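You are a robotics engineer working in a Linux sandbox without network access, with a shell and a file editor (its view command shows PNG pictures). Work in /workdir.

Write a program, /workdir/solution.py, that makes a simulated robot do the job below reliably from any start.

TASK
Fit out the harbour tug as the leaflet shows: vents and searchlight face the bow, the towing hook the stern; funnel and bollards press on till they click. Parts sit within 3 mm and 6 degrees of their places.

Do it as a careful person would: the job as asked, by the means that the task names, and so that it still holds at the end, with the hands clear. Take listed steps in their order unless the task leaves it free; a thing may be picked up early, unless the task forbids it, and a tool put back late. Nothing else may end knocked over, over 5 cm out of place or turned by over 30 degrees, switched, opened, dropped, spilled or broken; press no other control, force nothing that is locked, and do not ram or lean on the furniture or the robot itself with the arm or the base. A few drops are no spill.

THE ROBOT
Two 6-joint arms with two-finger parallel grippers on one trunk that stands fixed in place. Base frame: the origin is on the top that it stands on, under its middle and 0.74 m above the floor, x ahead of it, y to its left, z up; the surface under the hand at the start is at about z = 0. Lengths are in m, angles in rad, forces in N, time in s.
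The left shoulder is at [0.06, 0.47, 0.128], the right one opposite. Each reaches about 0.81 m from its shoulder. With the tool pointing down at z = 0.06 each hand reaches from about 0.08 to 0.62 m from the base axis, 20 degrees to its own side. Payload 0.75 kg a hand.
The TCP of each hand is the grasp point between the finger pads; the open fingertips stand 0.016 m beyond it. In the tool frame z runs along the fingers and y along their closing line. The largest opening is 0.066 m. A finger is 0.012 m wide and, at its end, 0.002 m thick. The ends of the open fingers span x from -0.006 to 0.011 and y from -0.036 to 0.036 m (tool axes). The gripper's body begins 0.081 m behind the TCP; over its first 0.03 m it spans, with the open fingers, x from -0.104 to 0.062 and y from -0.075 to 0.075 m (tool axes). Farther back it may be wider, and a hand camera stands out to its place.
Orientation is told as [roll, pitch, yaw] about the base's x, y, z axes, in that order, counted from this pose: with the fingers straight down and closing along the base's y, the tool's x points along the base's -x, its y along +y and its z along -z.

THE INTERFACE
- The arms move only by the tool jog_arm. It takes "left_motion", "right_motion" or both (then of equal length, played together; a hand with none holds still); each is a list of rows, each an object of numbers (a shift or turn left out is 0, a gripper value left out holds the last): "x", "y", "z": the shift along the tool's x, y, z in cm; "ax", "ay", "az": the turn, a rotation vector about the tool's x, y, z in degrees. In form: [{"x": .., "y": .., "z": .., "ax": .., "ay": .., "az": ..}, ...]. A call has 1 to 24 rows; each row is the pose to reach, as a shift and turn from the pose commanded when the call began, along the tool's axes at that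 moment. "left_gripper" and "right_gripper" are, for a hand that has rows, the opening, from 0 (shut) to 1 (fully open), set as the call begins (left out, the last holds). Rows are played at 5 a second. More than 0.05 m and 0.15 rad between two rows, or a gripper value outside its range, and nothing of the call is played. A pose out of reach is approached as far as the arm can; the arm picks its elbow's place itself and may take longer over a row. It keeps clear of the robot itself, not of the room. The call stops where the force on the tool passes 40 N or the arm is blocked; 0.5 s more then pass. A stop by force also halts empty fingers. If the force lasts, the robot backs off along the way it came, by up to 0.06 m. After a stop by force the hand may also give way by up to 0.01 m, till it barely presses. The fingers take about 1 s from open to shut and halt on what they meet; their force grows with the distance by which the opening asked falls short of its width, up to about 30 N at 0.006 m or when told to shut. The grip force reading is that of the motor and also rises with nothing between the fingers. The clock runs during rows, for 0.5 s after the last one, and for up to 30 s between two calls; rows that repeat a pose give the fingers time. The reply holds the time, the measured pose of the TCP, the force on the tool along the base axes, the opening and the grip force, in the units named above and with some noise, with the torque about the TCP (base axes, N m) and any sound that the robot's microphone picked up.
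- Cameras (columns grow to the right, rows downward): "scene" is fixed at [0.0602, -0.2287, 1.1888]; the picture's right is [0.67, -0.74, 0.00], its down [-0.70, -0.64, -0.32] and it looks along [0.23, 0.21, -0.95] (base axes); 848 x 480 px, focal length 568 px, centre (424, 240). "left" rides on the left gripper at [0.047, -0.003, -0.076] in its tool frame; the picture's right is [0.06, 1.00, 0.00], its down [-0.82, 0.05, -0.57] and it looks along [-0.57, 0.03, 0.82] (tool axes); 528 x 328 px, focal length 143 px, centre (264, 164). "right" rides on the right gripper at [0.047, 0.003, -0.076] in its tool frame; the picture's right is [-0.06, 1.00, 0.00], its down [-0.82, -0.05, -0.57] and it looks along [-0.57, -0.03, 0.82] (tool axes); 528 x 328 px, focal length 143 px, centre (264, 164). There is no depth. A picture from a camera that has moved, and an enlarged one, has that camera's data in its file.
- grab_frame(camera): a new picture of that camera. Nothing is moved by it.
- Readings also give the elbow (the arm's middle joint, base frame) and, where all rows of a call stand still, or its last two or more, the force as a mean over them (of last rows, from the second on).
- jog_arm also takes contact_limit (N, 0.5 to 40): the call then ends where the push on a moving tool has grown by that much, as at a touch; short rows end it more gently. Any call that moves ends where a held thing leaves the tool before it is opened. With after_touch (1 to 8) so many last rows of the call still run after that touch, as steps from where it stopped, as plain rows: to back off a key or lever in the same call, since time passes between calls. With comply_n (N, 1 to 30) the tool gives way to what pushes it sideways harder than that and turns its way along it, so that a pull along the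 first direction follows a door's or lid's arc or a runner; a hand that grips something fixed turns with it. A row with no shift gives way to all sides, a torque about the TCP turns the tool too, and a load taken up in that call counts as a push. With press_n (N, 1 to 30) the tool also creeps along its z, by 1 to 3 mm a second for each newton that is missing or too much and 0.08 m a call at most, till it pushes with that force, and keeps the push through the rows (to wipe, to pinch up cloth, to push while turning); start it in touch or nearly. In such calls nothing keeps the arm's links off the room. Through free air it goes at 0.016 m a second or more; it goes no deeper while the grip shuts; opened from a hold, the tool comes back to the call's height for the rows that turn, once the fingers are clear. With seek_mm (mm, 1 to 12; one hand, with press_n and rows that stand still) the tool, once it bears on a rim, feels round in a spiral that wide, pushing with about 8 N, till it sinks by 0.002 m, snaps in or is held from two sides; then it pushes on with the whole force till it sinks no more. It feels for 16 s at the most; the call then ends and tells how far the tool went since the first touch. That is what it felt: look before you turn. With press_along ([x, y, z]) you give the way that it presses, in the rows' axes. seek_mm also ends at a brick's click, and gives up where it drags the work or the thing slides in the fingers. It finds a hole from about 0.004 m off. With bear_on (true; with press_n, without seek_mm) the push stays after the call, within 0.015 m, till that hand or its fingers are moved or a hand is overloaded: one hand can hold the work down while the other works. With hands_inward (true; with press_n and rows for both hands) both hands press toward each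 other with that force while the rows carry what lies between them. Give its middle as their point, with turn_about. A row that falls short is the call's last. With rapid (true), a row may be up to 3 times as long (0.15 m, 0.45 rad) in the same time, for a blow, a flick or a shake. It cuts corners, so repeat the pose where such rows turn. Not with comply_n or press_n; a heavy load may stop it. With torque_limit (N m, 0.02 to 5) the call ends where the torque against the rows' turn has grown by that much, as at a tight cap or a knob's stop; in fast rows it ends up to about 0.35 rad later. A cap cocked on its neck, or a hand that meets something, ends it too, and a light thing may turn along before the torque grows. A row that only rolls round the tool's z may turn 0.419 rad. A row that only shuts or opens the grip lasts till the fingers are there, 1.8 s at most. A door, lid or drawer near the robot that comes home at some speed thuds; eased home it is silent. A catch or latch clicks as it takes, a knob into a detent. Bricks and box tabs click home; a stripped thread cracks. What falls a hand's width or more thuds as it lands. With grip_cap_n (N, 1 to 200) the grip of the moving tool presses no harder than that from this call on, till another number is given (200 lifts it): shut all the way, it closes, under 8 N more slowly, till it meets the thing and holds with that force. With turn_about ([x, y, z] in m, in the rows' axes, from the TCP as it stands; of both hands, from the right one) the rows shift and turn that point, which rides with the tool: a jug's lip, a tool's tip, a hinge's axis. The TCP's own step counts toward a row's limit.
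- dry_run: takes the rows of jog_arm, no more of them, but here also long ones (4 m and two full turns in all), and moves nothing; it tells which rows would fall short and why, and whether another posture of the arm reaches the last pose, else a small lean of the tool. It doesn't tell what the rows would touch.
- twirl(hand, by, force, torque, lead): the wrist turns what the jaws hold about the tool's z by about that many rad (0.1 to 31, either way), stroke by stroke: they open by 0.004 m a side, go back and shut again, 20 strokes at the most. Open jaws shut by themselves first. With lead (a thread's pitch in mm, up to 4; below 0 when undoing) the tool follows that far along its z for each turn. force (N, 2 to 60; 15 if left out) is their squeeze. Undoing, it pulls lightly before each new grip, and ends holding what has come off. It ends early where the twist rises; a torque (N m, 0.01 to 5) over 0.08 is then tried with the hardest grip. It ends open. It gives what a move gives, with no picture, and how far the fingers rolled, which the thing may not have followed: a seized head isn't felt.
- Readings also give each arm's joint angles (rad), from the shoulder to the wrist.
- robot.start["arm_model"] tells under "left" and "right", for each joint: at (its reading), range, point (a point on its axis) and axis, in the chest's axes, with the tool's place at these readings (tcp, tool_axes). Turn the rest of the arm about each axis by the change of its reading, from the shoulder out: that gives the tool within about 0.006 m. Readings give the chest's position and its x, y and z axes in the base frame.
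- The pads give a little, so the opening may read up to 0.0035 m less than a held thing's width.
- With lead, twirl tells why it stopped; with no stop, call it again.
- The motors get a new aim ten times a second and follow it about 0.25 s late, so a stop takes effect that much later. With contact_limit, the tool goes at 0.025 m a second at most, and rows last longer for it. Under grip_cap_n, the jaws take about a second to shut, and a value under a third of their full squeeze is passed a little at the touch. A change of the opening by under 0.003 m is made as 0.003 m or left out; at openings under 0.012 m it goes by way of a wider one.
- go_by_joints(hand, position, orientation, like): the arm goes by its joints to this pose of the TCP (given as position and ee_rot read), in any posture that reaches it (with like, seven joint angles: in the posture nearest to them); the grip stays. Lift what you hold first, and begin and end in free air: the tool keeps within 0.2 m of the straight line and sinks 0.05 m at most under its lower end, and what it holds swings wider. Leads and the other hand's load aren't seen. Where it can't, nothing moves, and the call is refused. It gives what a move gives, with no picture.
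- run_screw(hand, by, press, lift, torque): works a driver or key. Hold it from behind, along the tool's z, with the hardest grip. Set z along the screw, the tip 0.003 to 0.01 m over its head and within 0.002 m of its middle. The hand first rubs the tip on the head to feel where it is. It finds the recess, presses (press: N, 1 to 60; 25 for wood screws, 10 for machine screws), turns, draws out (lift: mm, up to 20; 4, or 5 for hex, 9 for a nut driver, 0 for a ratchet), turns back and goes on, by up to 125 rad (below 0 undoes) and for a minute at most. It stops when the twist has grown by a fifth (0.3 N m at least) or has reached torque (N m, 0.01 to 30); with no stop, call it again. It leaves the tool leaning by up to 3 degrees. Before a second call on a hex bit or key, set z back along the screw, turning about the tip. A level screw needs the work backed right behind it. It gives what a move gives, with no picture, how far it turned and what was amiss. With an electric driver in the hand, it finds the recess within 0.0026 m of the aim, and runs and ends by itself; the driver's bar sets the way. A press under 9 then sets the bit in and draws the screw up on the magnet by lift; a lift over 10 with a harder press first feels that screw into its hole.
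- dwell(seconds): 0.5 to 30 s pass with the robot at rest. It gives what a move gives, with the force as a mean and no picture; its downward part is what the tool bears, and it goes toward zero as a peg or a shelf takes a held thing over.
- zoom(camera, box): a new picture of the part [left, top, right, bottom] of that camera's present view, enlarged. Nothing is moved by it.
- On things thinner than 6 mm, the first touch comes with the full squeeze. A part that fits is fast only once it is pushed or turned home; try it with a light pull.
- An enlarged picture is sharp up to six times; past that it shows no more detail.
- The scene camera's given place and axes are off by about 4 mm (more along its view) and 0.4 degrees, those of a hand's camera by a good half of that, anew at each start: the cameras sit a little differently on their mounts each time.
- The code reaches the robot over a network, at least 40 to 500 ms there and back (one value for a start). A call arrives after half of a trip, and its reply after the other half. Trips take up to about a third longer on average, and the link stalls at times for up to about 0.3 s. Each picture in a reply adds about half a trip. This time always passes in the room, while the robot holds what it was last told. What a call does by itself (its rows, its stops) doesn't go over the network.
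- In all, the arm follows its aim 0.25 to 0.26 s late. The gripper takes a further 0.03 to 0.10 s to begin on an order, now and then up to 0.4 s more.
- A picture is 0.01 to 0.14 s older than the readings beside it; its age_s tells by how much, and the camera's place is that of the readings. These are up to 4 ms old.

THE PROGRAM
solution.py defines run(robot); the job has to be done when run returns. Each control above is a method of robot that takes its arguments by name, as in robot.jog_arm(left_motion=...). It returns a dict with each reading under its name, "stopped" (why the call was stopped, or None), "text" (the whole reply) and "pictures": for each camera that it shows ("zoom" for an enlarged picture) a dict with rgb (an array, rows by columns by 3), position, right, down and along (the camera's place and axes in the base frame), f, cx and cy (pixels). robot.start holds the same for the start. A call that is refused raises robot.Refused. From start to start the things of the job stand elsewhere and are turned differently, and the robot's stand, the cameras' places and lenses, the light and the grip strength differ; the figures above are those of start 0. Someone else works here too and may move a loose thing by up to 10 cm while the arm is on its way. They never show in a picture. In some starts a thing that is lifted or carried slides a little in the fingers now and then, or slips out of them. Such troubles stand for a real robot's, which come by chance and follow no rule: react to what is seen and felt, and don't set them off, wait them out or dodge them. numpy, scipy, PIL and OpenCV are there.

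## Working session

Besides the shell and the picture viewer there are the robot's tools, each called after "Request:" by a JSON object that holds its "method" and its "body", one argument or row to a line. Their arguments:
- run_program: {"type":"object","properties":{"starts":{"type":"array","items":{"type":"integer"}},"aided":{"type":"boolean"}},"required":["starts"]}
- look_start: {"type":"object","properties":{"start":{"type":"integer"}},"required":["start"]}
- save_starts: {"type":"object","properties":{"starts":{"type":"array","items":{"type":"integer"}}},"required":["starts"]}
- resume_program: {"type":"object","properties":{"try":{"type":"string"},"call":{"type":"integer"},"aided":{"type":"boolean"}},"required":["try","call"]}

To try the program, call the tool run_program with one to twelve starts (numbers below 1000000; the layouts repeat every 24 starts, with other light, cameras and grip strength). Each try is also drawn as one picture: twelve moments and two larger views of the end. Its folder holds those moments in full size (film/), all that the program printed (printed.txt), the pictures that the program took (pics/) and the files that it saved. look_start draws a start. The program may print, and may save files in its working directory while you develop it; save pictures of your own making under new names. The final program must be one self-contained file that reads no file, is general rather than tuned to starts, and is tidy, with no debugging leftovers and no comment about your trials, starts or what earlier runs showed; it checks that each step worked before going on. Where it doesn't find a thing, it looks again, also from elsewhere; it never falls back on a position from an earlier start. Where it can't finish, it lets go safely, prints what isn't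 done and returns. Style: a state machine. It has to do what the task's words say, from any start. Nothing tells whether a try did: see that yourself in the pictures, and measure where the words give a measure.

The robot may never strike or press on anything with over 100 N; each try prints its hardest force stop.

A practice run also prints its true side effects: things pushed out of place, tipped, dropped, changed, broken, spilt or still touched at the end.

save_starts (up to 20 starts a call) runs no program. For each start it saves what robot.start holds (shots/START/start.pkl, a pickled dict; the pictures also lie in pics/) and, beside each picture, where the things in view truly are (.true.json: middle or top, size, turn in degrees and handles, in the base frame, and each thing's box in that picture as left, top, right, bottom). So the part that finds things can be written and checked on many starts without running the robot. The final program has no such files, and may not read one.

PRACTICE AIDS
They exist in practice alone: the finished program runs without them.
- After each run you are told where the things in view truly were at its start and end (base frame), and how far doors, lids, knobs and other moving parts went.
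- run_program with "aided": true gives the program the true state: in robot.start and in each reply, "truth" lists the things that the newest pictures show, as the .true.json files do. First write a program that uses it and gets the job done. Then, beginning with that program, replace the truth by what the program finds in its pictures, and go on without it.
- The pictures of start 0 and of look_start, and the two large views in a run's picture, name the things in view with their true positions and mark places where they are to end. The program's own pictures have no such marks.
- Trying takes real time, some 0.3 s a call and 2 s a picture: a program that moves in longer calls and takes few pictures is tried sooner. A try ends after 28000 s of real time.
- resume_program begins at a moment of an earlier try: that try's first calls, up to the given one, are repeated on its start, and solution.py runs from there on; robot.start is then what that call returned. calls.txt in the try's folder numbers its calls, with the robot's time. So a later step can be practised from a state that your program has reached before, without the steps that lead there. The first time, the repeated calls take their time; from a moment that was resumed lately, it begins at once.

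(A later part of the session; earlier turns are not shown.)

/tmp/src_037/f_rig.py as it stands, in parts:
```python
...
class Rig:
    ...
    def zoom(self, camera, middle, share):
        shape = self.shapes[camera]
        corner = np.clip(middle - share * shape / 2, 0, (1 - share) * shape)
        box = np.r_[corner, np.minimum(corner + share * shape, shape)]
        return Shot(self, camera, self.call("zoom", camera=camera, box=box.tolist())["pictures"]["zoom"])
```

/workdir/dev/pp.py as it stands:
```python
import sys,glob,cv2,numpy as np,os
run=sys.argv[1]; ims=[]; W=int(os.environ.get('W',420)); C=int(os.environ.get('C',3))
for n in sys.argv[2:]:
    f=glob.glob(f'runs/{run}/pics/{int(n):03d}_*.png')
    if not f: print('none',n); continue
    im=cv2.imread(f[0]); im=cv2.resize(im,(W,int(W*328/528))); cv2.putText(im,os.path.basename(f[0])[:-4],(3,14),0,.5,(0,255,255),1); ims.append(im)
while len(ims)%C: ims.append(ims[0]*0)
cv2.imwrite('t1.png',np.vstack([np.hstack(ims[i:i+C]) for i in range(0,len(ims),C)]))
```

Request:
{"method": "run_program", "body": {
  "starts": [2040,2041,2042,2043,2044,2045,2046,2047,2048,2049,2050,2051]
}}

```text
start 2040: the program ran to its end; ended at 1073 s after 782 calls; force stops 0; side effects: none; picture: runs/041_start2040/film.png
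truly, at the start (base frame, m): ballast weight middle [0.018, 0.192, 0.011], turned -165.0 degrees; drive motor middle [0.306, 0.299, 0.014], turned -124.0 degrees; battery pack middle [0.329, -0.242, 0.013], turned 24.0 degrees; radio receiver middle [0.201, 0.097, 0.011], turned -62.0 degrees; engine casing middle [0.361, 0.419, 0.023], turned 109.0 degrees; cowl vent middle [0.075, 0.16, 0.021], turned -115.0 degrees; cowl vent middle [0.468, 0.276, 0.021], turned -164.0 degrees; deckhouse middle [0.553, -0.135, 0.025], turned -80.0 degrees; wheelhouse middle [0.54, -0.328, 0.02], turned -83.0 degrees; wheelhouse roof middle [0.331, -0.337, 0.01], turned 64.0 degrees; tug searchlight middle [0.018, -0.122, 0.013], turned -95.0 degrees; mast middle [0.463, 0.027, 0.065], turned 172.0 degrees; anchor winch middle [0.205, -0.11, 0.015], turned 132.0 degrees; towing post middle [0.526, 0.216, 0.014], turned -101.0 degrees; lifeboat middle [0.524, 0.418, 0.013], turned -30.0 degrees; funnel middle [0.169, 0.249, 0.016], turned 69.0 degrees
truly, at the end (base frame, m): drive motor middle [0.37, 0.13, 0.078], turned -90.0 degrees; radio receiver middle [0.37, -0.013, 0.075], turned -90.0 degrees; engine casing middle [0.37, 0.108, 0.087], turned -90.0 degrees; cowl vent middle [0.388, 0.132, 0.121], turned -90.0 degrees; cowl vent middle [0.352, 0.132, 0.121], turned -90.0 degrees; deckhouse middle [0.37, 0.007, 0.089], turned -90.0 degrees; wheelhouse middle [0.37, -0.009, 0.126], turned 90.0 degrees; wheelhouse roof middle [0.37, -0.009, 0.15], turned -90.0 degrees; tug searchlight middle [0.37, -0.01, 0.164], turned -90.0 degrees; mast middle [0.37, -0.06, 0.143], turned -90.0 degrees; anchor winch middle [0.37, -0.105, 0.093], turned 90.0 degrees; towing post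 middle [0.37, 0.174, 0.092], turned -90.0 degrees; lifeboat middle [0.37, 0.225, 0.091], turned 90.0 degrees; funnel middle [0.37, 0.088, 0.131], turned -173.0 degrees; deck bollard middle [0.41, -0.072, 0.089], turned -166.0 degrees; deck bollard middle [0.407, 0.215, 0.089], turned -171.0 degrees
The tug is fitted out.

start 2041: the program ran to its end; ended at 1409 s after 898 calls; force stops 1, the hardest at 40 N; side effects: none; picture: runs/041_start2041/film.png
truly, at the start (base frame, m): ballast weight middle [0.21, 0.341, 0.011], turned 164.0 degrees; drive motor middle [0.057, 0.148, 0.014], turned 134.0 degrees; battery pack middle [0.483, 0.123, 0.013], turned 29.0 degrees; radio receiver middle [0.287, 0.1, 0.011], turned -126.0 degrees; engine casing middle [0.414, 0.354, 0.023], turned 121.0 degrees; cowl vent middle [0.264, 0.341, 0.021], turned -173.0 degrees; cowl vent middle [0.099, 0.348, 0.021], turned 92.0 degrees; deckhouse middle [0.345, -0.263, 0.025], turned -85.0 degrees; wheelhouse middle [0.208, -0.11, 0.02], turned -124.0 degrees; wheelhouse roof middle [0.179, -0.309, 0.01], turned 26.0 degrees; tug searchlight middle [0.22, -0.022, 0.013], turned 93.0 degrees; mast middle [0.552, -0.3, 0.065], turned 1.0 degrees; anchor winch middle [0.429, -0.186, 0.015], turned 47.0 degrees; towing post middle [0.496, -0.016, 0.014], turned -146.0 degrees; lifeboat middle [0.228, 0.248, 0.013], turned 137.0 degrees; funnel middle [0.489, 0.043, 0.016], turned 155.0 degrees
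truly, at the end (base frame, m): radio receiver middle [0.37, -0.014, 0.075], turned 90.0 degrees; engine casing middle [0.37, 0.108, 0.087], turned -90.0 degrees; cowl vent middle [0.388, 0.131, 0.121], turned -90.0 degrees; cowl vent middle [0.352, 0.131, 0.121], turned -90.0 degrees; deckhouse middle [0.369, 0.007, 0.089], turned -90.0 degrees; wheelhouse middle [0.369, -0.009, 0.126], turned 90.0 degrees; wheelhouse roof middle [0.37, -0.008, 0.15], turned -90.0 degrees; tug searchlight middle [0.37, -0.009, 0.164], turned -90.0 degrees; mast middle [0.37, -0.06, 0.143], turned -90.0 degrees; anchor winch middle [0.37, -0.105, 0.093], turned 90.0 degrees; towing post middle [0.37, 0.174, 0.092], turned -90.0 degrees; lifeboat middle [0.37, 0.225, 0.091], turned -90.0 degrees; funnel middle [0.37, 0.088, 0.131], turned -146.0 degrees; deck bollard middle [0.41, -0.072, 0.089], turned 172.0 degrees; deck bollard middle [0.333, 0.215, 0.089], turned 44.0 degrees; deck bollard middle [0.407, 0.215, 0.089], turned -168.0 degrees
The tug is fitted out.

start 2042: the program ran to its end; ended at 1187 s after 721 calls; force stops 0; side effects: none; picture: runs/041_start2042/film.png
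truly, at the start (base frame, m): ballast weight middle [0.125, -0.012, 0.011], turned 100.0 degrees; drive motor middle [0.274, 0.407, 0.014], turned 7.0 degrees; battery pack middle [0.496, -0.105, 0.013], turned 117.0 degrees; radio receiver middle [0.167, -0.349, 0.011], turned 153.0 degrees; engine casing middle [0.463, 0.346, 0.023], turned -39.0 degrees; cowl vent middle [0.491, 0.14, 0.021], turned -39.0 degrees; cowl vent middle [0.495, 0.21, 0.021], turned 157.0 degrees; deckhouse middle [0.493, 0.005, 0.025], turned -13.0 degrees; wheelhouse middle [0.259, -0.357, 0.02], turned -151.0 degrees; wheelhouse roof middle [0.211, -0.203, 0.01], turned 91.0 degrees; tug searchlight middle [0.203, -0.097, 0.013], turned 109.0 degrees; mast middle [0.448, -0.222, 0.065], turned -137.0 degrees; anchor winch middle [0.094, -0.159, 0.015], turned -4.0 degrees; towing post middle [0.154, 0.321, 0.014], turned 54.0 degrees; lifeboat middle [0.2, -0.045, 0.013], turned -150.0 degrees; funnel middle [0.252, 0.264, 0.016], turned 148.0 degrees
truly, at the end (base frame, m): ballast weight middle [0.37, 0.088, 0.075], turned 90.0 degrees; drive motor middle [0.37, 0.13, 0.078], turned 90.0 degrees; engine casing middle [0.37, 0.108, 0.087], turned -90.0 degrees; cowl vent middle [0.353, 0.131, 0.121], turned -90.0 degrees; cowl vent middle [0.389, 0.131, 0.121], turned -90.0 degrees; deckhouse middle [0.369, 0.007, 0.089], turned -90.0 degrees; wheelhouse middle [0.369, -0.01, 0.126], turned 90.0 degrees; wheelhouse roof middle [0.369, -0.009, 0.15], turned 90.0 degrees; tug searchlight middle [0.369, -0.01, 0.164], turned -90.0 degrees; mast middle [0.37, -0.06, 0.143], turned 90.0 degrees; anchor winch middle [0.37, -0.105, 0.093], turned -90.0 degrees; towing post middle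 [0.37, 0.174, 0.092], turned -90.0 degrees; lifeboat middle [0.37, 0.225, 0.091], turned -90.0 degrees; funnel middle [0.37, 0.088, 0.131], turned -136.0 degrees; deck bollard middle [0.333, 0.215, 0.089], turned 48.0 degrees; deck bollard middle [0.33, -0.072, 0.089], turned -33.0 degrees
The tug is fitted out.

start 2043: the program ran to its end; ended at 1033 s after 819 calls; force stops 0; side effects: none; picture: runs/041_start2043/film.png
truly, at the start (base frame, m): ballast weight middle [0.126, -0.041, 0.011], turned 2.0 degrees; drive motor middle [0.334, 0.391, 0.014], turned -112.0 degrees; battery pack middle [0.254, -0.283, 0.013], turned -47.0 degrees; radio receiver middle [0.207, 0.166, 0.011], turned -1.0 degrees; engine casing middle [0.133, 0.069, 0.023], turned 71.0 degrees; cowl vent middle [0.271, 0.173, 0.021], turned 54.0 degrees; cowl vent middle [0.39, 0.397, 0.021], turned -38.0 degrees; deckhouse middle [0.567, -0.317, 0.025], turned 107.0 degrees; wheelhouse middle [0.124, -0.124, 0.02], turned 12.0 degrees; wheelhouse roof middle [0.254, -0.036, 0.01], turned 88.0 degrees; tug searchlight middle [0.491, -0.192, 0.013], turned -92.0 degrees; mast middle [0.365, -0.206, 0.065], turned -151.0 degrees; anchor winch middle [0.504, -0.14, 0.015], turned 140.0 degrees; towing post middle [0.27, 0.126, 0.014], turned -21.0 degrees; lifeboat middle [0.09, 0.341, 0.013], turned 33.0 degrees; funnel middle [0.477, 0.124, 0.016], turned 153.0 degrees
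truly, at the end (base frame, m): ballast weight middle [0.37, 0.088, 0.075], turned -90.0 degrees; drive motor middle [0.37, 0.13, 0.078], turned -90.0 degrees; radio receiver middle [0.37, -0.013, 0.075], turned 90.0 degrees; engine casing middle [0.37, 0.108, 0.087], turned -90.0 degrees; cowl vent middle [0.352, 0.132, 0.121], turned -90.0 degrees; cowl vent middle [0.388, 0.132, 0.121], turned -90.0 degrees; deckhouse middle [0.37, 0.007, 0.089], turned -90.0 degrees; wheelhouse middle [0.37, -0.009, 0.126], turned 89.0 degrees; wheelhouse roof middle [0.37, -0.009, 0.15], turned 89.0 degrees; tug searchlight middle [0.37, -0.009, 0.164], turned -91.0 degrees; mast middle [0.37, -0.06, 0.143], turned 90.0 degrees; anchor winch middle [0.37, -0.105, 0.093], turned -90.0 degrees; towing post middle [0.37, 0.174, 0.092], turned -90.0 degrees; lifeboat middle [0.37, 0.225, 0.091], turned -90.0 degrees; funnel middle [0.37, 0.088, 0.131], turned 114.0 degrees; deck bollard middle [0.407, 0.215, 0.089], turned 178.0 degrees
The tug is fitted out.

start 2044: the program ran to its end; ended at 1171 s after 820 calls; force stops 0; side effects: none; picture: runs/041_start2044/film.png
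truly, at the start (base frame, m): ballast weight middle [0.394, 0.202, 0.011], turned 71.0 degrees; drive motor middle [0.277, 0.121, 0.014], turned -36.0 degrees; battery pack middle [0.467, -0.208, 0.013], turned 88.0 degrees; radio receiver middle [0.094, -0.175, 0.011], turned -145.0 degrees; engine casing middle [0.073, 0.104, 0.023], turned 171.0 degrees; cowl vent middle [0.469, 0.05, 0.021], turned 103.0 degrees; cowl vent middle [0.445, 0.191, 0.021], turned 67.0 degrees; deckhouse middle [0.121, -0.029, 0.025], turned -27.0 degrees; wheelhouse middle [0.435, -0.307, 0.02], turned -98.0 degrees; wheelhouse roof middle [0.582, -0.312, 0.01], turned 170.0 degrees; tug searchlight middle [0.421, -0.412, 0.013], turned -96.0 degrees; mast middle [0.336, -0.325, 0.065], turned 173.0 degrees; anchor winch middle [0.235, -0.12, 0.015], turned -180.0 degrees; towing post middle [0.193, 0.183, 0.014], turned 68.0 degrees; lifeboat middle [0.272, 0.333, 0.013], turned 82.0 degrees; funnel middle [0.467, 0.263, 0.016], turned 43.0 degrees
truly, at the end (base frame, m): ballast weight middle [0.37, -0.012, 0.075], turned 90.0 degrees; drive motor middle [0.37, 0.03, 0.078], turned 90.0 degrees; radio receiver middle [0.37, -0.114, 0.075], turned 90.0 degrees; engine casing middle [0.369, 0.009, 0.087], turned -90.0 degrees; cowl vent middle [0.387, 0.033, 0.121], turned -90.0 degrees; cowl vent middle [0.351, 0.032, 0.121], turned -91.0 degrees; deckhouse middle [0.371, -0.092, 0.089], turned -90.0 degrees; wheelhouse middle [0.371, -0.108, 0.126], turned 90.0 degrees; wheelhouse roof middle [0.37, -0.107, 0.15], turned -90.0 degrees; tug searchlight middle [0.37, -0.108, 0.164], turned -90.0 degrees; mast middle [0.37, -0.16, 0.144], turned 90.0 degrees; anchor winch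 middle [0.37, -0.205, 0.093], turned -90.0 degrees; towing post middle [0.37, 0.074, 0.092], turned -90.0 degrees; lifeboat middle [0.37, 0.125, 0.091], turned 90.0 degrees; funnel middle [0.369, -0.011, 0.131], turned 109.0 degrees; deck bollard middle [0.407, 0.115, 0.089], turned 176.0 degrees
The tug is fitted out.

start 2045: the program ran to its end; ended at 1395 s after 1012 calls; force stops 0; side effects: none; picture: runs/041_start2045/film.png
truly, at the start (base frame, m): ballast weight middle [0.157, -0.073, 0.011], turned -103.0 degrees; drive motor middle [0.35, 0.221, 0.014], turned 114.0 degrees; battery pack middle [0.208, 0.014, 0.013], turned -19.0 degrees; radio receiver middle [0.223, -0.073, 0.011], turned 62.0 degrees; engine casing middle [0.445, 0.07, 0.023], turned -19.0 degrees; cowl vent middle [0.293, 0.262, 0.021], turned -63.0 degrees; cowl vent middle [0.046, 0.12, 0.021], turned -10.0 degrees; deckhouse middle [0.078, -0.279, 0.025], turned 69.0 degrees; wheelhouse middle [0.303, -0.481, 0.02], turned 23.0 degrees; wheelhouse roof middle [0.434, -0.249, 0.01], turned 34.0 degrees; tug searchlight middle [0.091, -0.047, 0.013], turned 166.0 degrees; mast middle [0.268, -0.317, 0.065], turned -152.0 degrees; anchor winch middle [0.241, -0.254, 0.015], turned -22.0 degrees; towing post middle [0.221, -0.125, 0.014], turned -34.0 degrees; lifeboat middle [0.088, 0.187, 0.013], turned -151.0 degrees; funnel middle [0.193, 0.171, 0.016], turned 10.0 degrees
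truly, at the end (base frame, m): drive motor middle [0.32, 0.03, 0.078], turned 90.0 degrees; engine casing middle [0.32, 0.008, 0.087], turned -90.0 degrees; cowl vent middle [0.338, 0.031, 0.121], turned -90.0 degrees; cowl vent middle [0.302, 0.032, 0.121], turned -91.0 degrees; deckhouse middle [0.319, -0.093, 0.089], turned -90.0 degrees; wheelhouse middle [0.32, -0.108, 0.126], turned -90.0 degrees; wheelhouse roof middle [0.319, -0.109, 0.15], turned -89.0 degrees; tug searchlight middle [0.319, -0.109, 0.164], turned -88.0 degrees; mast middle [0.32, -0.16, 0.143], turned -90.0 degrees; anchor winch middle [0.32, -0.205, 0.093], turned -90.0 degrees; towing post middle [0.32, 0.074, 0.092], turned -90.0 degrees; lifeboat middle [0.32, 0.125, 0.091], turned 90.0 degrees; funnel middle [0.32, -0.012, 0.131], turned -151.0 degrees; deck bollard middle [0.283, 0.115, 0.089], turned -170.0 degrees; deck bollard middle [0.28, -0.172, 0.089], turned -16.0 degrees; deck bollard middle [0.357, 0.115, 0.089], turned -169.0 degrees
The tug is fitted out.

start 2046: the program ran to its end; ended at 1296 s after 907 calls; force stops 0; side effects: none; picture: runs/041_start2046/film.png
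truly, at the start (base frame, m): ballast weight middle [0.128, 0.272, 0.011], turned 76.0 degrees; drive motor middle [0.168, -0.005, 0.014], turned 3.0 degrees; battery pack middle [0.443, -0.191, 0.013], turned 131.0 degrees; radio receiver middle [0.249, 0.21, 0.011], turned -141.0 degrees; engine casing middle [0.259, 0.353, 0.023], turned -167.0 degrees; cowl vent middle [0.429, 0.235, 0.021], turned -15.0 degrees; cowl vent middle [0.082, -0.01, 0.021], turned -39.0 degrees; deckhouse middle [0.47, -0.329, 0.025], turned -35.0 degrees; wheelhouse middle [0.436, -0.081, 0.02], turned -172.0 degrees; wheelhouse roof middle [-0.022, -0.203, 0.01], turned -76.0 degrees; tug searchlight middle [0.19, 0.045, 0.013], turned 6.0 degrees; mast middle [0.249, -0.269, 0.065], turned 14.0 degrees; anchor winch middle [0.13, -0.242, 0.015], turned -169.0 degrees; towing post middle [0.238, -0.124, 0.014], turned 102.0 degrees; lifeboat middle [0.179, 0.16, 0.013], turned 139.0 degrees; funnel middle [0.431, 0.125, 0.016], turned 2.0 degrees
truly, at the end (base frame, m): engine casing middle [0.32, 0.058, 0.087], turned -90.0 degrees; cowl vent middle [0.337, 0.081, 0.121], turned -90.0 degrees; cowl vent middle [0.302, 0.081, 0.121], turned -90.0 degrees; deckhouse middle [0.32, -0.043, 0.089], turned -90.0 degrees; wheelhouse middle [0.32, -0.06, 0.126], turned -90.0 degrees; wheelhouse roof middle [0.319, -0.06, 0.15], turned 90.0 degrees; tug searchlight middle [0.319, -0.061, 0.164], turned -90.0 degrees; mast middle [0.32, -0.11, 0.143], turned 90.0 degrees; anchor winch middle [0.32, -0.155, 0.093], turned 90.0 degrees; towing post middle [0.32, 0.124, 0.092], turned -90.0 degrees; lifeboat middle [0.32, 0.175, 0.091], turned -90.0 degrees; funnel middle [0.32, 0.038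, 0.131], turned -146.0 degrees; deck bollard middle [0.357, 0.165, 0.089], turned 180.0 degrees; deck bollard middle [0.28, -0.122, 0.089], turned -11.0 degrees; deck bollard middle [0.36, -0.122, 0.089], turned 155.0 degrees; deck bollard middle [0.283, 0.165, 0.089], turned -16.0 degrees
The tug is fitted out.

start 2047: the program ran to its end; ended at 1272 s after 824 calls; force stops 0; side effects: none; picture: runs/041_start2047/film.png
truly, at the start (base frame, m): ballast weight middle [0.14, 0.234, 0.011], turned -35.0 degrees; drive motor middle [0.337, 0.423, 0.014], turned 7.0 degrees; battery pack middle [0.12, -0.15, 0.013], turned -154.0 degrees; radio receiver middle [0.088, -0.243, 0.011], turned 82.0 degrees; engine casing middle [0.286, 0.304, 0.023], turned 73.0 degrees; cowl vent middle [0.026, 0.187, 0.021], turned -28.0 degrees; cowl vent middle [0.155, 0.334, 0.021], turned -108.0 degrees; deckhouse middle [0.3, -0.248, 0.025], turned 72.0 degrees; wheelhouse middle [0.164, 0.004, 0.02], turned -56.0 degrees; wheelhouse roof middle [0.412, -0.036, 0.01], turned 115.0 degrees; tug searchlight middle [0.399, -0.243, 0.013], turned 29.0 degrees; mast middle [0.358, 0.039, 0.065], turned 44.0 degrees; anchor winch middle [0.169, -0.225, 0.015], turned 126.0 degrees; towing post middle [0.166, 0.069, 0.014], turned -125.0 degrees; lifeboat middle [0.401, 0.187, 0.013], turned 93.0 degrees; funnel middle [0.214, 0.445, 0.016], turned 0.0 degrees
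truly, at the end (base frame, m): drive motor middle [0.27, 0.13, 0.078], turned -90.0 degrees; engine casing middle [0.27, 0.109, 0.087], turned -90.0 degrees; cowl vent middle [0.288, 0.132, 0.121], turned -91.0 degrees; cowl vent middle [0.252, 0.132, 0.121], turned -90.0 degrees; deckhouse middle [0.27, 0.007, 0.089], turned -90.0 degrees; wheelhouse middle [0.27, -0.009, 0.126], turned -90.0 degrees; wheelhouse roof middle [0.27, -0.009, 0.15], turned 90.0 degrees; tug searchlight middle [0.27, -0.01, 0.164], turned -89.0 degrees; mast middle [0.27, -0.06, 0.143], turned -93.0 degrees; anchor winch middle [0.27, -0.105, 0.093], turned 90.0 degrees; towing post middle [0.27, 0.174, 0.092], turned -90.0 degrees; lifeboat middle [0.27, 0.225, 0.091], turned 90.0 degrees; funnel middle [0.27, 0.089, 0.131], turned -146.0 degrees; deck bollard middle [0.23, -0.072, 0.089], turned -56.0 degrees; deck bollard middle [0.31, -0.072, 0.089], turned -152.0 degrees; deck bollard middle [0.307, 0.215, 0.089], turned 173.0 degrees
The tug is fitted out.

start 2048: the program ran to its end; ended at 1169 s after 808 calls; force stops 0; side effects: none; picture: runs/041_start2048/film.png
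truly, at the start (base frame, m): ballast weight middle [0.078, -0.078, 0.011], turned -67.0 degrees; drive motor middle [0.517, 0.038, 0.014], turned 159.0 degrees; battery pack middle [0.26, -0.082, 0.013], turned -123.0 degrees; radio receiver middle [0.239, -0.001, 0.011], turned -52.0 degrees; engine casing middle [0.395, 0.362, 0.023], turned -102.0 degrees; cowl vent middle [0.224, 0.292, 0.021], turned -137.0 degrees; cowl vent middle [0.477, 0.158, 0.021], turned 157.0 degrees; deckhouse middle [0.49, -0.063, 0.025], turned 17.0 degrees; wheelhouse middle [0.414, -0.364, 0.02], turned 37.0 degrees; wheelhouse roof middle [0.32, -0.336, 0.01], turned 136.0 degrees; tug searchlight middle [0.21, -0.194, 0.013], turned -75.0 degrees; mast middle [0.454, -0.223, 0.065], turned 89.0 degrees; anchor winch middle [0.145, -0.266, 0.015], turned -90.0 degrees; towing post middle [0.145, 0.146, 0.014], turned 61.0 degrees; lifeboat middle [0.481, 0.299, 0.013], turned -106.0 degrees; funnel middle [0.254, 0.166, 0.016], turned 2.0 degrees
truly, at the end (base frame, m): ballast weight middle [0.37, 0.038, 0.075], turned -90.0 degrees; battery pack middle [0.37, -0.022, 0.077], turned -90.0 degrees; radio receiver middle [0.37, -0.064, 0.075], turned 90.0 degrees; engine casing middle [0.37, 0.058, 0.087], turned -90.0 degrees; cowl vent middle [0.387, 0.082, 0.121], turned -90.0 degrees; cowl vent middle [0.352, 0.081, 0.121], turned -90.0 degrees; deckhouse middle [0.37, -0.043, 0.089], turned -90.0 degrees; wheelhouse middle [0.37, -0.059, 0.126], turned 90.0 degrees; wheelhouse roof middle [0.37, -0.059, 0.15], turned -90.0 degrees; tug searchlight middle [0.37, -0.06, 0.164], turned -90.0 degrees; mast middle [0.37, -0.11, 0.143], turned 90.0 degrees; anchor winch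 middle [0.37, -0.155, 0.093], turned 90.0 degrees; towing post middle [0.37, 0.124, 0.092], turned -90.0 degrees; lifeboat middle [0.37, 0.175, 0.091], turned 90.0 degrees; funnel middle [0.37, 0.038, 0.131], turned 138.0 degrees; deck bollard middle [0.407, 0.165, 0.089], turned -176.0 degrees
The tug is fitted out.

start 2049: the program ran to its end; ended at 1112 s after 884 calls; force stops 0; side effects: none; picture: runs/041_start2049/film.png
truly, at the start (base frame, m): ballast weight middle [0.233, -0.092, 0.011], turned -155.0 degrees; drive motor middle [0.397, 0.235, 0.014], turned -105.0 degrees; battery pack middle [0.189, 0.028, 0.013], turned 9.0 degrees; radio receiver middle [0.122, -0.064, 0.011], turned -125.0 degrees; engine casing middle [0.369, 0.398, 0.023], turned -41.0 degrees; cowl vent middle [0.498, 0.075, 0.021], turned 110.0 degrees; cowl vent middle [0.185, 0.128, 0.021], turned 65.0 degrees; deckhouse middle [0.425, -0.357, 0.025], turned -4.0 degrees; wheelhouse middle [0.265, 0.132, 0.02], turned -19.0 degrees; wheelhouse roof middle [0.069, -0.236, 0.01], turned 145.0 degrees; tug searchlight middle [0.324, -0.34, 0.013], turned -78.0 degrees; mast middle [0.439, -0.288, 0.065], turned -69.0 degrees; anchor winch middle [0.236, -0.252, 0.015], turned 91.0 degrees; towing post middle [0.485, -0.103, 0.014], turned 162.0 degrees; lifeboat middle [0.269, 0.322, 0.013], turned 7.0 degrees; funnel middle [0.223, 0.395, 0.016], turned 127.0 degrees
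truly, at the end (base frame, m): ballast weight middle [0.37, 0.038, 0.075], turned -90.0 degrees; drive motor middle [0.37, 0.079, 0.078], turned 90.0 degrees; battery pack middle [0.37, -0.022, 0.077], turned -90.0 degrees; engine casing middle [0.37, 0.058, 0.087], turned -90.0 degrees; cowl vent middle [0.388, 0.081, 0.121], turned -90.0 degrees; cowl vent middle [0.352, 0.081, 0.121], turned -90.0 degrees; deckhouse middle [0.37, -0.043, 0.089], turned -90.0 degrees; wheelhouse middle [0.369, -0.059, 0.126], turned -90.0 degrees; wheelhouse roof middle [0.369, -0.059, 0.15], turned 90.0 degrees; tug searchlight middle [0.37, -0.059, 0.164], turned -89.0 degrees; mast middle [0.37, -0.11, 0.143], turned 90.0 degrees; anchor winch middle [0.37, -0.155, 0.093], turned -90.0 degrees; towing post middle [0.37, 0.124, 0.092], turned -91.0 degrees; lifeboat middle [0.37, 0.175, 0.091], turned 90.0 degrees; funnel middle [0.37, 0.038, 0.131], turned -162.0 degrees; deck bollard middle [0.333, 0.165, 0.089], turned 32.0 degrees
The tug is fitted out.

start 2050: the program ran to its end; ended at 1403 s after 956 calls; force stops 0; side effects: none; picture: runs/041_start2050/film.png
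truly, at the start (base frame, m): ballast weight middle [0.122, 0.011, 0.011], turned 130.0 degrees; drive motor middle [0.206, 0.201, 0.014], turned -110.0 degrees; battery pack middle [0.093, -0.172, 0.013], turned 50.0 degrees; radio receiver middle [0.16, -0.061, 0.011], turned -42.0 degrees; engine casing middle [0.313, 0.322, 0.023], turned -89.0 degrees; cowl vent middle [0.105, 0.18, 0.021], turned -71.0 degrees; cowl vent middle [0.213, 0.265, 0.021], turned 139.0 degrees; deckhouse middle [0.214, -0.239, 0.025], turned -124.0 degrees; wheelhouse middle [0.421, -0.064, 0.02], turned 150.0 degrees; wheelhouse roof middle [0.536, -0.248, 0.01], turned 172.0 degrees; tug searchlight middle [0.168, -0.118, 0.013], turned 102.0 degrees; mast middle [0.42, 0.024, 0.065], turned -14.0 degrees; anchor winch middle [0.026, -0.119, 0.015], turned -161.0 degrees; towing post middle [0.377, 0.132, 0.014], turned -52.0 degrees; lifeboat middle [-0.008, 0.177, 0.013], turned -156.0 degrees; funnel middle [0.367, 0.056, 0.016], turned -90.0 degrees
truly, at the end (base frame, m): engine casing middle [0.27, 0.058, 0.087], turned -90.0 degrees; cowl vent middle [0.288, 0.082, 0.121], turned -90.0 degrees; cowl vent middle [0.252, 0.081, 0.121], turned -90.0 degrees; deckhouse middle [0.27, -0.042, 0.089], turned -90.0 degrees; wheelhouse middle [0.269, -0.059, 0.126], turned 90.0 degrees; wheelhouse roof middle [0.269, -0.058, 0.15], turned -90.0 degrees; tug searchlight middle [0.269, -0.059, 0.164], turned -90.0 degrees; mast middle [0.27, -0.11, 0.144], turned -90.0 degrees; anchor winch middle [0.27, -0.155, 0.093], turned 90.0 degrees; towing post middle [0.27, 0.124, 0.092], turned -90.0 degrees; lifeboat middle [0.27, 0.175, 0.091], turned -90.0 degrees; funnel middle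 [0.27, 0.038, 0.131], turned -134.0 degrees; deck bollard middle [0.31, -0.122, 0.089], turned -172.0 degrees; deck bollard middle [0.307, 0.165, 0.089], turned 163.0 degrees; deck bollard middle [0.233, 0.165, 0.089], turned -139.0 degrees; deck bollard middle [0.23, -0.122, 0.089], turned -20.0 degrees
The tug is fitted out.

start 2051: the program ran to its end; ended at 1078 s after 862 calls; force stops 0; side effects: none; picture: runs/041_start2051/film.png
truly, at the start (base frame, m): ballast weight middle [0.226, 0.144, 0.011], turned -83.0 degrees; drive motor middle [0.439, 0.121, 0.014], turned -177.0 degrees; battery pack middle [0.053, -0.095, 0.013], turned -173.0 degrees; radio receiver middle [0.252, -0.448, 0.011], turned -39.0 degrees; engine casing middle [0.204, 0.275, 0.023], turned 63.0 degrees; cowl vent middle [0.207, -0.143, 0.021], turned -63.0 degrees; cowl vent middle [0.201, 0.03, 0.021], turned -102.0 degrees; deckhouse middle [0.369, -0.358, 0.025], turned 168.0 degrees; wheelhouse middle [0.142, -0.302, 0.02], turned -101.0 degrees; wheelhouse roof middle [-0.051, -0.285, 0.01], turned -112.0 degrees; tug searchlight middle [0.232, -0.015, 0.013], turned -134.0 degrees; mast middle [0.44, -0.249, 0.065], turned -149.0 degrees; anchor winch middle [0.195, -0.201, 0.015], turned 111.0 degrees; towing post middle [0.153, -0.03, 0.014], turned -40.0 degrees; lifeboat middle [0.426, -0.001, 0.013], turned 0.0 degrees; funnel middle [0.331, 0.233, 0.016], turned 8.0 degrees
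truly, at the end (base frame, m): drive motor middle [0.32, -0.02, 0.078], turned 90.0 degrees; engine casing middle [0.32, -0.041, 0.087], turned -90.0 degrees; cowl vent middle [0.302, -0.018, 0.121], turned -91.0 degrees; cowl vent middle [0.338, -0.018, 0.121], turned -90.0 degrees; deckhouse middle [0.32, -0.143, 0.089], turned -90.0 degrees; wheelhouse middle [0.321, -0.159, 0.126], turned 90.0 degrees; wheelhouse roof middle [0.321, -0.159, 0.15], turned -90.0 degrees; tug searchlight middle [0.321, -0.159, 0.164], turned -89.0 degrees; mast middle [0.32, -0.21, 0.143], turned 91.0 degrees; anchor winch middle [0.32, -0.255, 0.093], turned -90.0 degrees; towing post middle [0.32, 0.024, 0.092], turned -90.0 degrees; lifeboat middle [0.32, 0.075, 0.091], turned 90.0 degrees; funnel middle [0.32, -0.061, 0.131], turned 134.0 degrees; deck bollard middle [0.357, 0.065, 0.089], turned 179.0 degrees; deck bollard middle [0.36, -0.222, 0.089], turned -131.0 degrees; deck bollard middle [0.28, -0.222, 0.089], turned -32.0 degrees
The tug is fitted out.
```

```bash
cd /workdir; for d in runs/041_*; do echo $d dwell: $(grep dwell $d/calls.txt | awk '{printf "%s@%s ",$1,$2}') joints: $(grep go_by $d/calls.txt | awk '$1>2{printf "%s@%s ",$1,$2}'); done; cmp solution.py runs/041_start2041/solution.py && echo same; grep -v "jog_arm$\|zoom$\|grab_frame$" runs/041_start2041/calls.txt | head
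```

```text
runs/041_start2040 dwell: joints:
runs/041_start2041 dwell: 600@998.8 joints: 602@1001.4 603@1002.5 812@1302.5
runs/041_start2042 dwell: joints:
runs/041_start2043 dwell: joints: 256@312.4
runs/041_start2044 dwell: joints: 163@229.7
runs/041_start2045 dwell: joints: 419@617.0 431@634.3 445@653.4 514@746.6 582@831.8 614@862.7 646@892.7
runs/041_start2046 dwell: joints: 686@1007.7
runs/041_start2047 dwell: joints: 223@342.9 260@393.4 739@1148.9
runs/041_start2048 dwell: joints: 329@476.9
runs/041_start2049 dwell: joints:
runs/041_start2050 dwell: joints: 286@437.2 299@449.9 392@585.2
runs/041_start2051 dwell: joints: 172@214.8 290@355.7 572@731.5 586@746.6
same
1 1.1 s go_by_joints
2 2.4 s go_by_joints
600 998.8 s dwell
602 1001.4 s go_by_joints
603 1002.5 s go_by_joints
812 1302.5 s go_by_joints
```

View /workdir/runs/041_start2041/film.png

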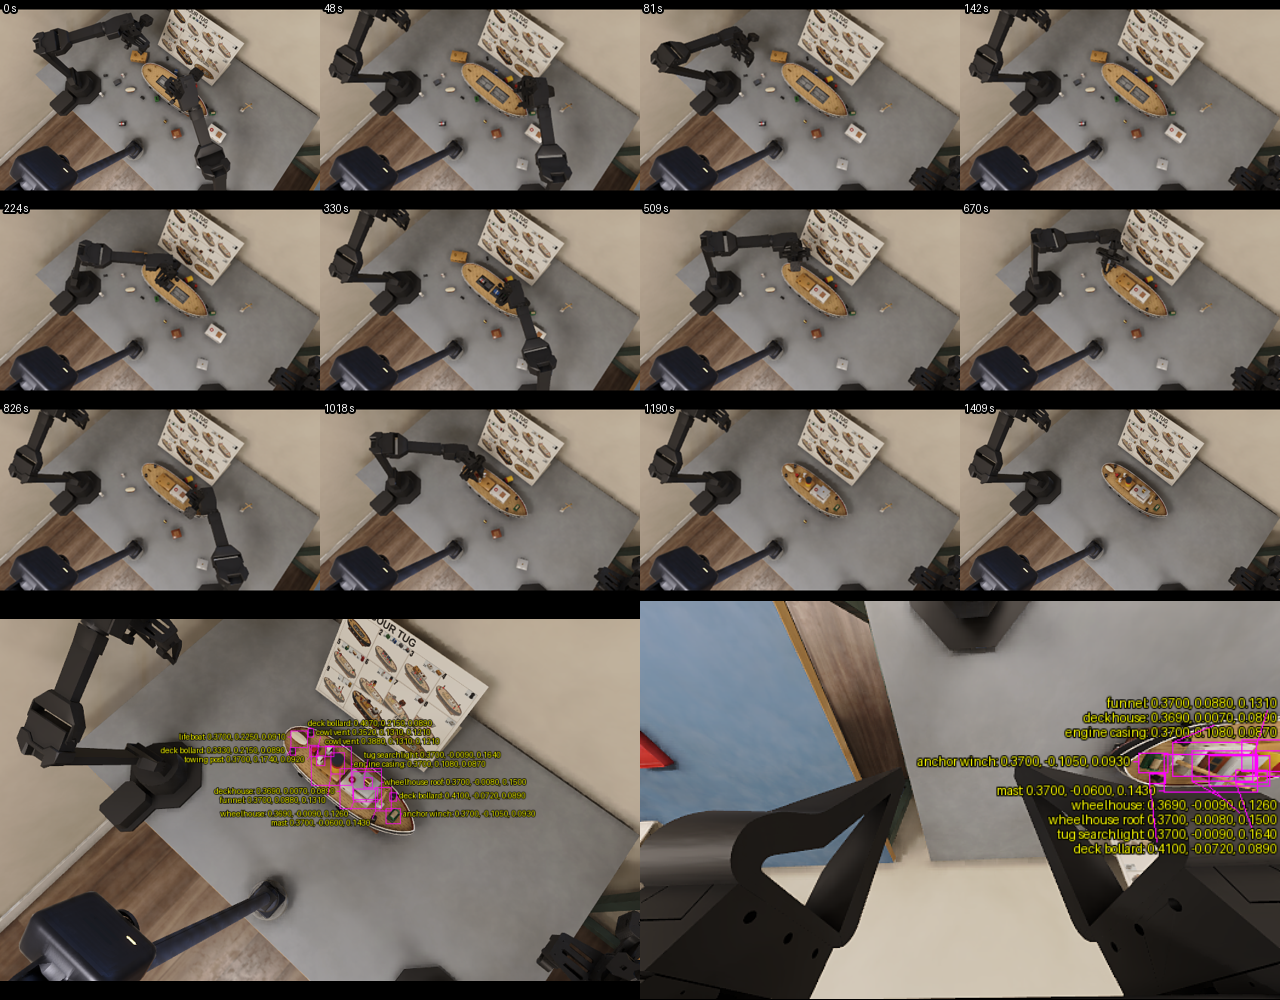

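```bash
cd /workdir && awk '$1>=584 && $1<=625' runs/041_start2041/calls.txt | awk '{printf "%s:%s:%s ", $1,$2,substr($4,1,2)}'; echo; n=$(awk '$1<600' runs/041_start2041/calls.txt | grep -c "zoom\|grab"); L=$(ls runs/041_start2041/pics | grep png | grep -v "^000" | sort -n | sed -n "$((n-3)),$((n+5))p" | cut -d_ -f1); echo $L; python3 dev/pp.py 041_start2041 $L
```

```text
584:972.6:zo 585:973.9:jo 586:975.8:jo 587:977.4:jo 588:977.7:zo 589:978.2:zo 590:978.7:zo 591:984.5:jo 592:986.1:jo 593:986.4:zo 594:987.7:jo 595:988.9:jo 596:990.1:jo 597:994.2:jo 598:995.8:jo 599:996.9:jo 600:998.8:dw 601:1000.3:jo 602:1001.4:go 603:1002.5:go 604:1007.4:jo 605:1008.6:jo 606:1008.9:zo 607:1009.5:zo 608:1010.1:zo 609:1011.8:jo 610:1013.1:jo 611:1014.5:jo 612:1014.8:zo 613:1016.1:jo 614:1018.4:jo 615:1019.9:jo 616:1020.2:zo 617:1020.7:zo 618:1021.2:zo 619:1029.8:jo 620:1030.1:zo 621:1031.7:jo 622:1033.1:jo 623:1034.2:jo 624:1035.4:jo 625:1039.1:jo 
642 643 644 647 660 661 662 666 671
```

View /workdir/t1.png

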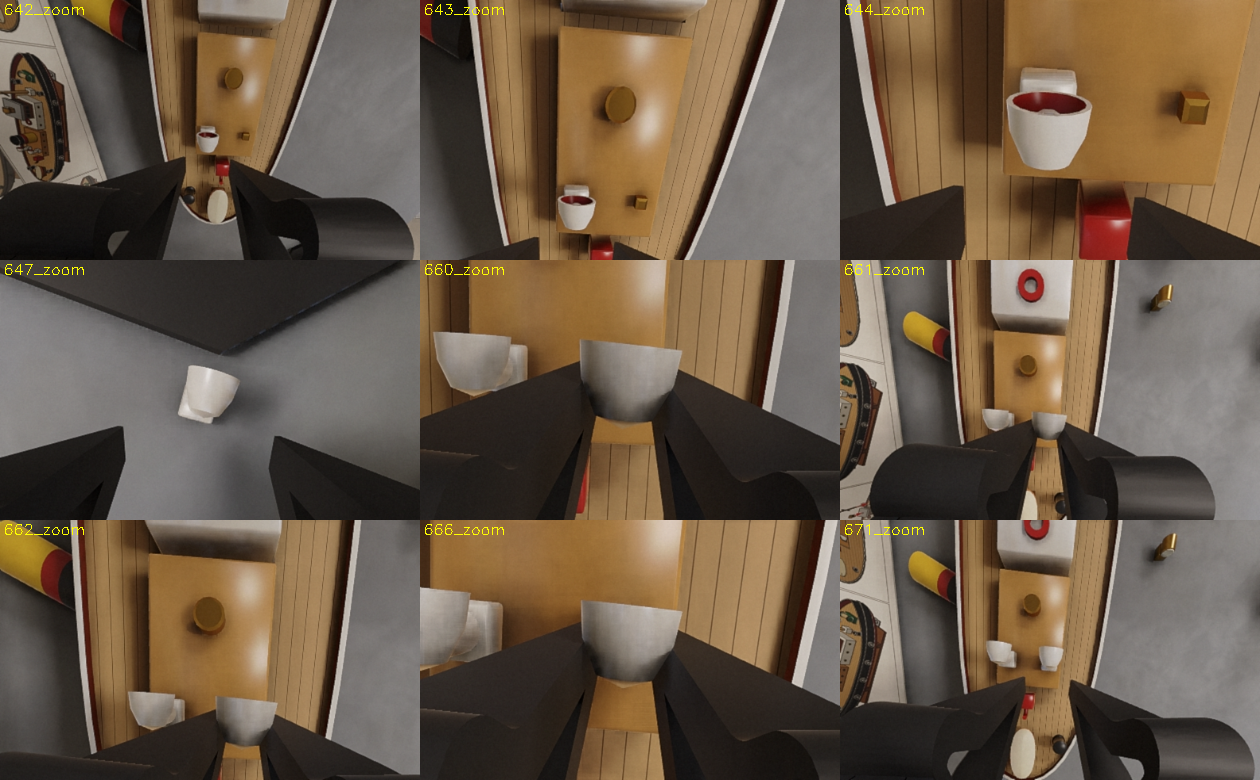

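```bash
cd /workdir && cp solution.py /tmp/solution_041.py && rm -rf /tmp/src_041 && cp -r src /tmp/src_041 && cat > solution.py <<'E'
def run(robot):
    print(robot.start["text"][:700])
    robot.zoom(camera="scene", box=[20, 10, 380, 290])
    robot.grab_frame(camera="left")
    print(robot.dwell(seconds=0.5)["text"][:200])
E
```

```text
(no output)
```

Request:
{"method": "resume_program", "body": {
  "try": "041_start2041",
  "call": 599
}}

```text
start 2041: the program ran to its end; ended at 999 s after 3 calls; force stops 0; side effects: tugboat vent is still touched; picture: runs/042_start2041/film.png
truly, at the start (base frame, m): ballast weight middle [0.21, 0.341, 0.011], turned 164.0 degrees; drive motor middle [0.057, 0.148, 0.014], turned 134.0 degrees; battery pack middle [0.483, 0.123, 0.013], turned 29.0 degrees; radio receiver middle [0.287, 0.1, 0.011], turned -126.0 degrees; engine casing middle [0.414, 0.354, 0.023], turned 121.0 degrees; cowl vent middle [0.264, 0.341, 0.021], turned -173.0 degrees; cowl vent middle [0.099, 0.348, 0.021], turned 92.0 degrees; deckhouse middle [0.345, -0.263, 0.025], turned -85.0 degrees; wheelhouse middle [0.208, -0.11, 0.02], turned -124.0 degrees; wheelhouse roof middle [0.179, -0.309, 0.01], turned 26.0 degrees; tug searchlight middle [0.22, -0.022, 0.013], turned 93.0 degrees; mast middle [0.552, -0.3, 0.065], turned 1.0 degrees; anchor winch middle [0.429, -0.186, 0.015], turned 47.0 degrees; towing post middle [0.496, -0.016, 0.014], turned -146.0 degrees; lifeboat middle [0.228, 0.248, 0.013], turned 137.0 degrees; funnel middle [0.489, 0.043, 0.016], turned 155.0 degrees
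truly, at the end (base frame, m): engine casing middle [0.367, 0.108, 0.093], turned -90.0 degrees; cowl vent middle [0.401, 0.168, 0.086], turned -115.0 degrees; cowl vent middle [0.099, 0.348, 0.048], turned 108.0 degrees; deckhouse middle [0.37, 0.007, 0.089], turned -90.0 degrees; wheelhouse middle [0.208, -0.11, 0.02], turned -124.0 degrees; wheelhouse roof middle [0.179, -0.309, 0.01], turned 26.0 degrees; tug searchlight middle [0.22, -0.022, 0.013], turned 93.0 degrees; mast middle [0.552, -0.3, 0.065], turned 1.0 degrees; anchor winch middle [0.37, -0.105, 0.093], turned 90.0 degrees; towing post middle [0.37, 0.174, 0.092], turned -90.0 degrees; lifeboat middle [0.376, 0.223, 0.096], turned -94.0 degrees; funnel middle [0.489, 0.043, 0.016], turned 155.0 degrees; deck bollard middle [0.41, -0.072, 0.089], turned 161.0 degrees; deck bollard middle [0.35, 0.219, 0.085], turned -97.0 degrees; deck bollard middle [0.407, 0.215, 0.089], turned -169.0 degrees; deck bollard middle [0.33, -0.072, 0.089], turned 1.0 degrees
time: 996.7
left_position: [0.1003, 0.343, 0.0561]
left_ee_rot: [0.059, 0.403, -1.298]
left_force: [0.1, 0.7, -7.7]
left_wrist_torque: [-0.15, -0.13, -0.11]
left_grip_width: 0.0111
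left_finger_force: 26.0
left_joint angles: [1.333, -0.253, 0.0, 2.525, -0.049, 1.274, 0.045]
left_elbow: [0.0559, 0.4869, 0.433]
right_position: [0.2508, -0.5032, 0.3507]
right_ee_rot: [-0.045, -0.012, -0.002]
right_force: [5.8, -0.3, 6.2]
right_wrist_torque: [0.05, -0.27, 0.09]
right_grip_width: 0.0278
right_finger_force: 0.0
right_joint angles: [-0.127, -0.466, 0.0, 1.599, -0.049, 1.993, -0.145]
right_elbow: [-0.0209, -0.4601, 0.423]
left joints allow a turn about the tool's z of: [2.967, -2.967]
chest position:
time: 999.0
left_position: [0.1003, 0.3431, 0.0571]
left_ee_rot: [0.059, 0.403, -1.298]
left_force: [0.3, 0.5, -7.6]
left_mean force: [0.97, -0.24, -7.61]
left_wrist_torque: [-0.21, -0.11, -0.05]
left
```

```bash
cd /workdir && ls runs/042_start2041/pics | tail -12; python3 - <<'E'
import cv2,glob,numpy as np
fs=sorted(glob.glob('/workdir/runs/042_start2041/pics/*.png'))
ims=[cv2.resize(cv2.imread(f),(640,380)) for f in fs[-2:]]
cv2.imwrite('/workdir/t1.png',np.hstack(ims))
E
cat > solution.py <<'E'
def run(robot):
    print(robot.start["stopped"], "|", robot.start["text"][700:], robot.start["arm_model"]["left"]["range"])
E
```

```text
656_zoom.json
656_zoom.png
657_left.json
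657_left.png
```

View /workdir/t1.png

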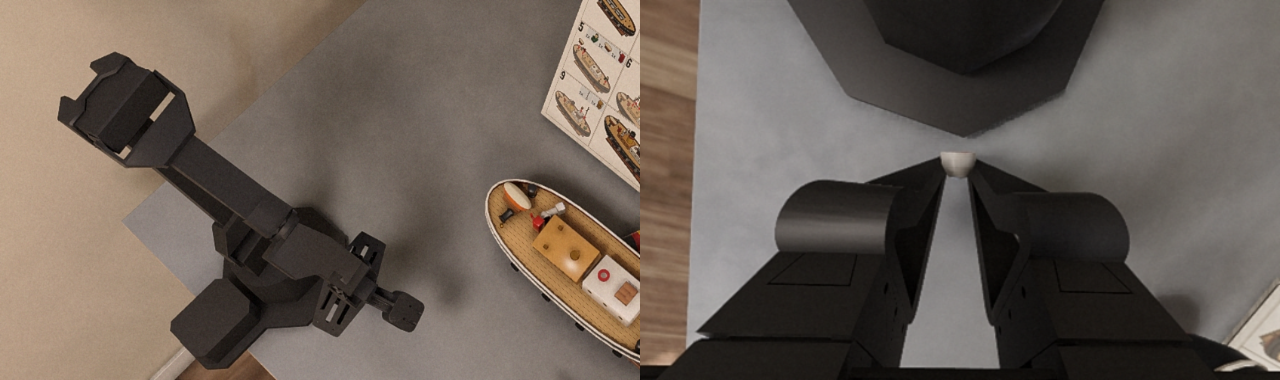

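Request:
{"method": "resume_program", "body": {
  "try": "041_start2041",
  "call": 599
}}

```text
start 2041: the program ran to its end; ended at 997 s after 0 calls; force stops 0; side effects: tugboat vent is still touched; picture: runs/043_start2041/film.png
truly, at the start (base frame, m): ballast weight middle [0.21, 0.341, 0.011], turned 164.0 degrees; drive motor middle [0.057, 0.148, 0.014], turned 134.0 degrees; battery pack middle [0.483, 0.123, 0.013], turned 29.0 degrees; radio receiver middle [0.287, 0.1, 0.011], turned -126.0 degrees; engine casing middle [0.414, 0.354, 0.023], turned 121.0 degrees; cowl vent middle [0.264, 0.341, 0.021], turned -173.0 degrees; cowl vent middle [0.099, 0.348, 0.021], turned 92.0 degrees; deckhouse middle [0.345, -0.263, 0.025], turned -85.0 degrees; wheelhouse middle [0.208, -0.11, 0.02], turned -124.0 degrees; wheelhouse roof middle [0.179, -0.309, 0.01], turned 26.0 degrees; tug searchlight middle [0.22, -0.022, 0.013], turned 93.0 degrees; mast middle [0.552, -0.3, 0.065], turned 1.0 degrees; anchor winch middle [0.429, -0.186, 0.015], turned 47.0 degrees; towing post middle [0.496, -0.016, 0.014], turned -146.0 degrees; lifeboat middle [0.228, 0.248, 0.013], turned 137.0 degrees; funnel middle [0.489, 0.043, 0.016], turned 155.0 degrees
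truly, at the end (base frame, m): engine casing middle [0.367, 0.108, 0.093], turned -90.0 degrees; cowl vent middle [0.401, 0.168, 0.086], turned -115.0 degrees; cowl vent middle [0.099, 0.348, 0.048], turned 108.0 degrees; deckhouse middle [0.37, 0.007, 0.089], turned -90.0 degrees; wheelhouse middle [0.208, -0.11, 0.02], turned -124.0 degrees; wheelhouse roof middle [0.179, -0.309, 0.01], turned 26.0 degrees; tug searchlight middle [0.22, -0.022, 0.013], turned 93.0 degrees; mast middle [0.552, -0.3, 0.065], turned 1.0 degrees; anchor winch middle [0.37, -0.105, 0.093], turned 90.0 degrees; towing post middle [0.37, 0.174, 0.092], turned -90.0 degrees; lifeboat middle [0.376, 0.223, 0.096], turned -94.0 degrees; funnel middle [0.489, 0.043, 0.016], turned 155.0 degrees; deck bollard middle [0.41, -0.072, 0.089], turned 161.0 degrees; deck bollard middle [0.35, 0.219, 0.085], turned -97.0 degrees; deck bollard middle [0.407, 0.215, 0.089], turned -169.0 degrees; deck bollard middle [0.33, -0.072, 0.089], turned 1.0 degrees
None |  [0.0001, 0.0, 0.1281]
chest axes: [[1.0, 0.0, 0.0], [0.0, 1.0, 0.0], [0.0, 0.0, 1.0]] [[-3.05433, 3.05433], [-1.81514, 1.22173], [0.0, 0.0], [0.03491, 3.10669], [-3.05433, 3.05433], [-1.8326, 2.19911], [-3.05433, 3.05433]]
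```

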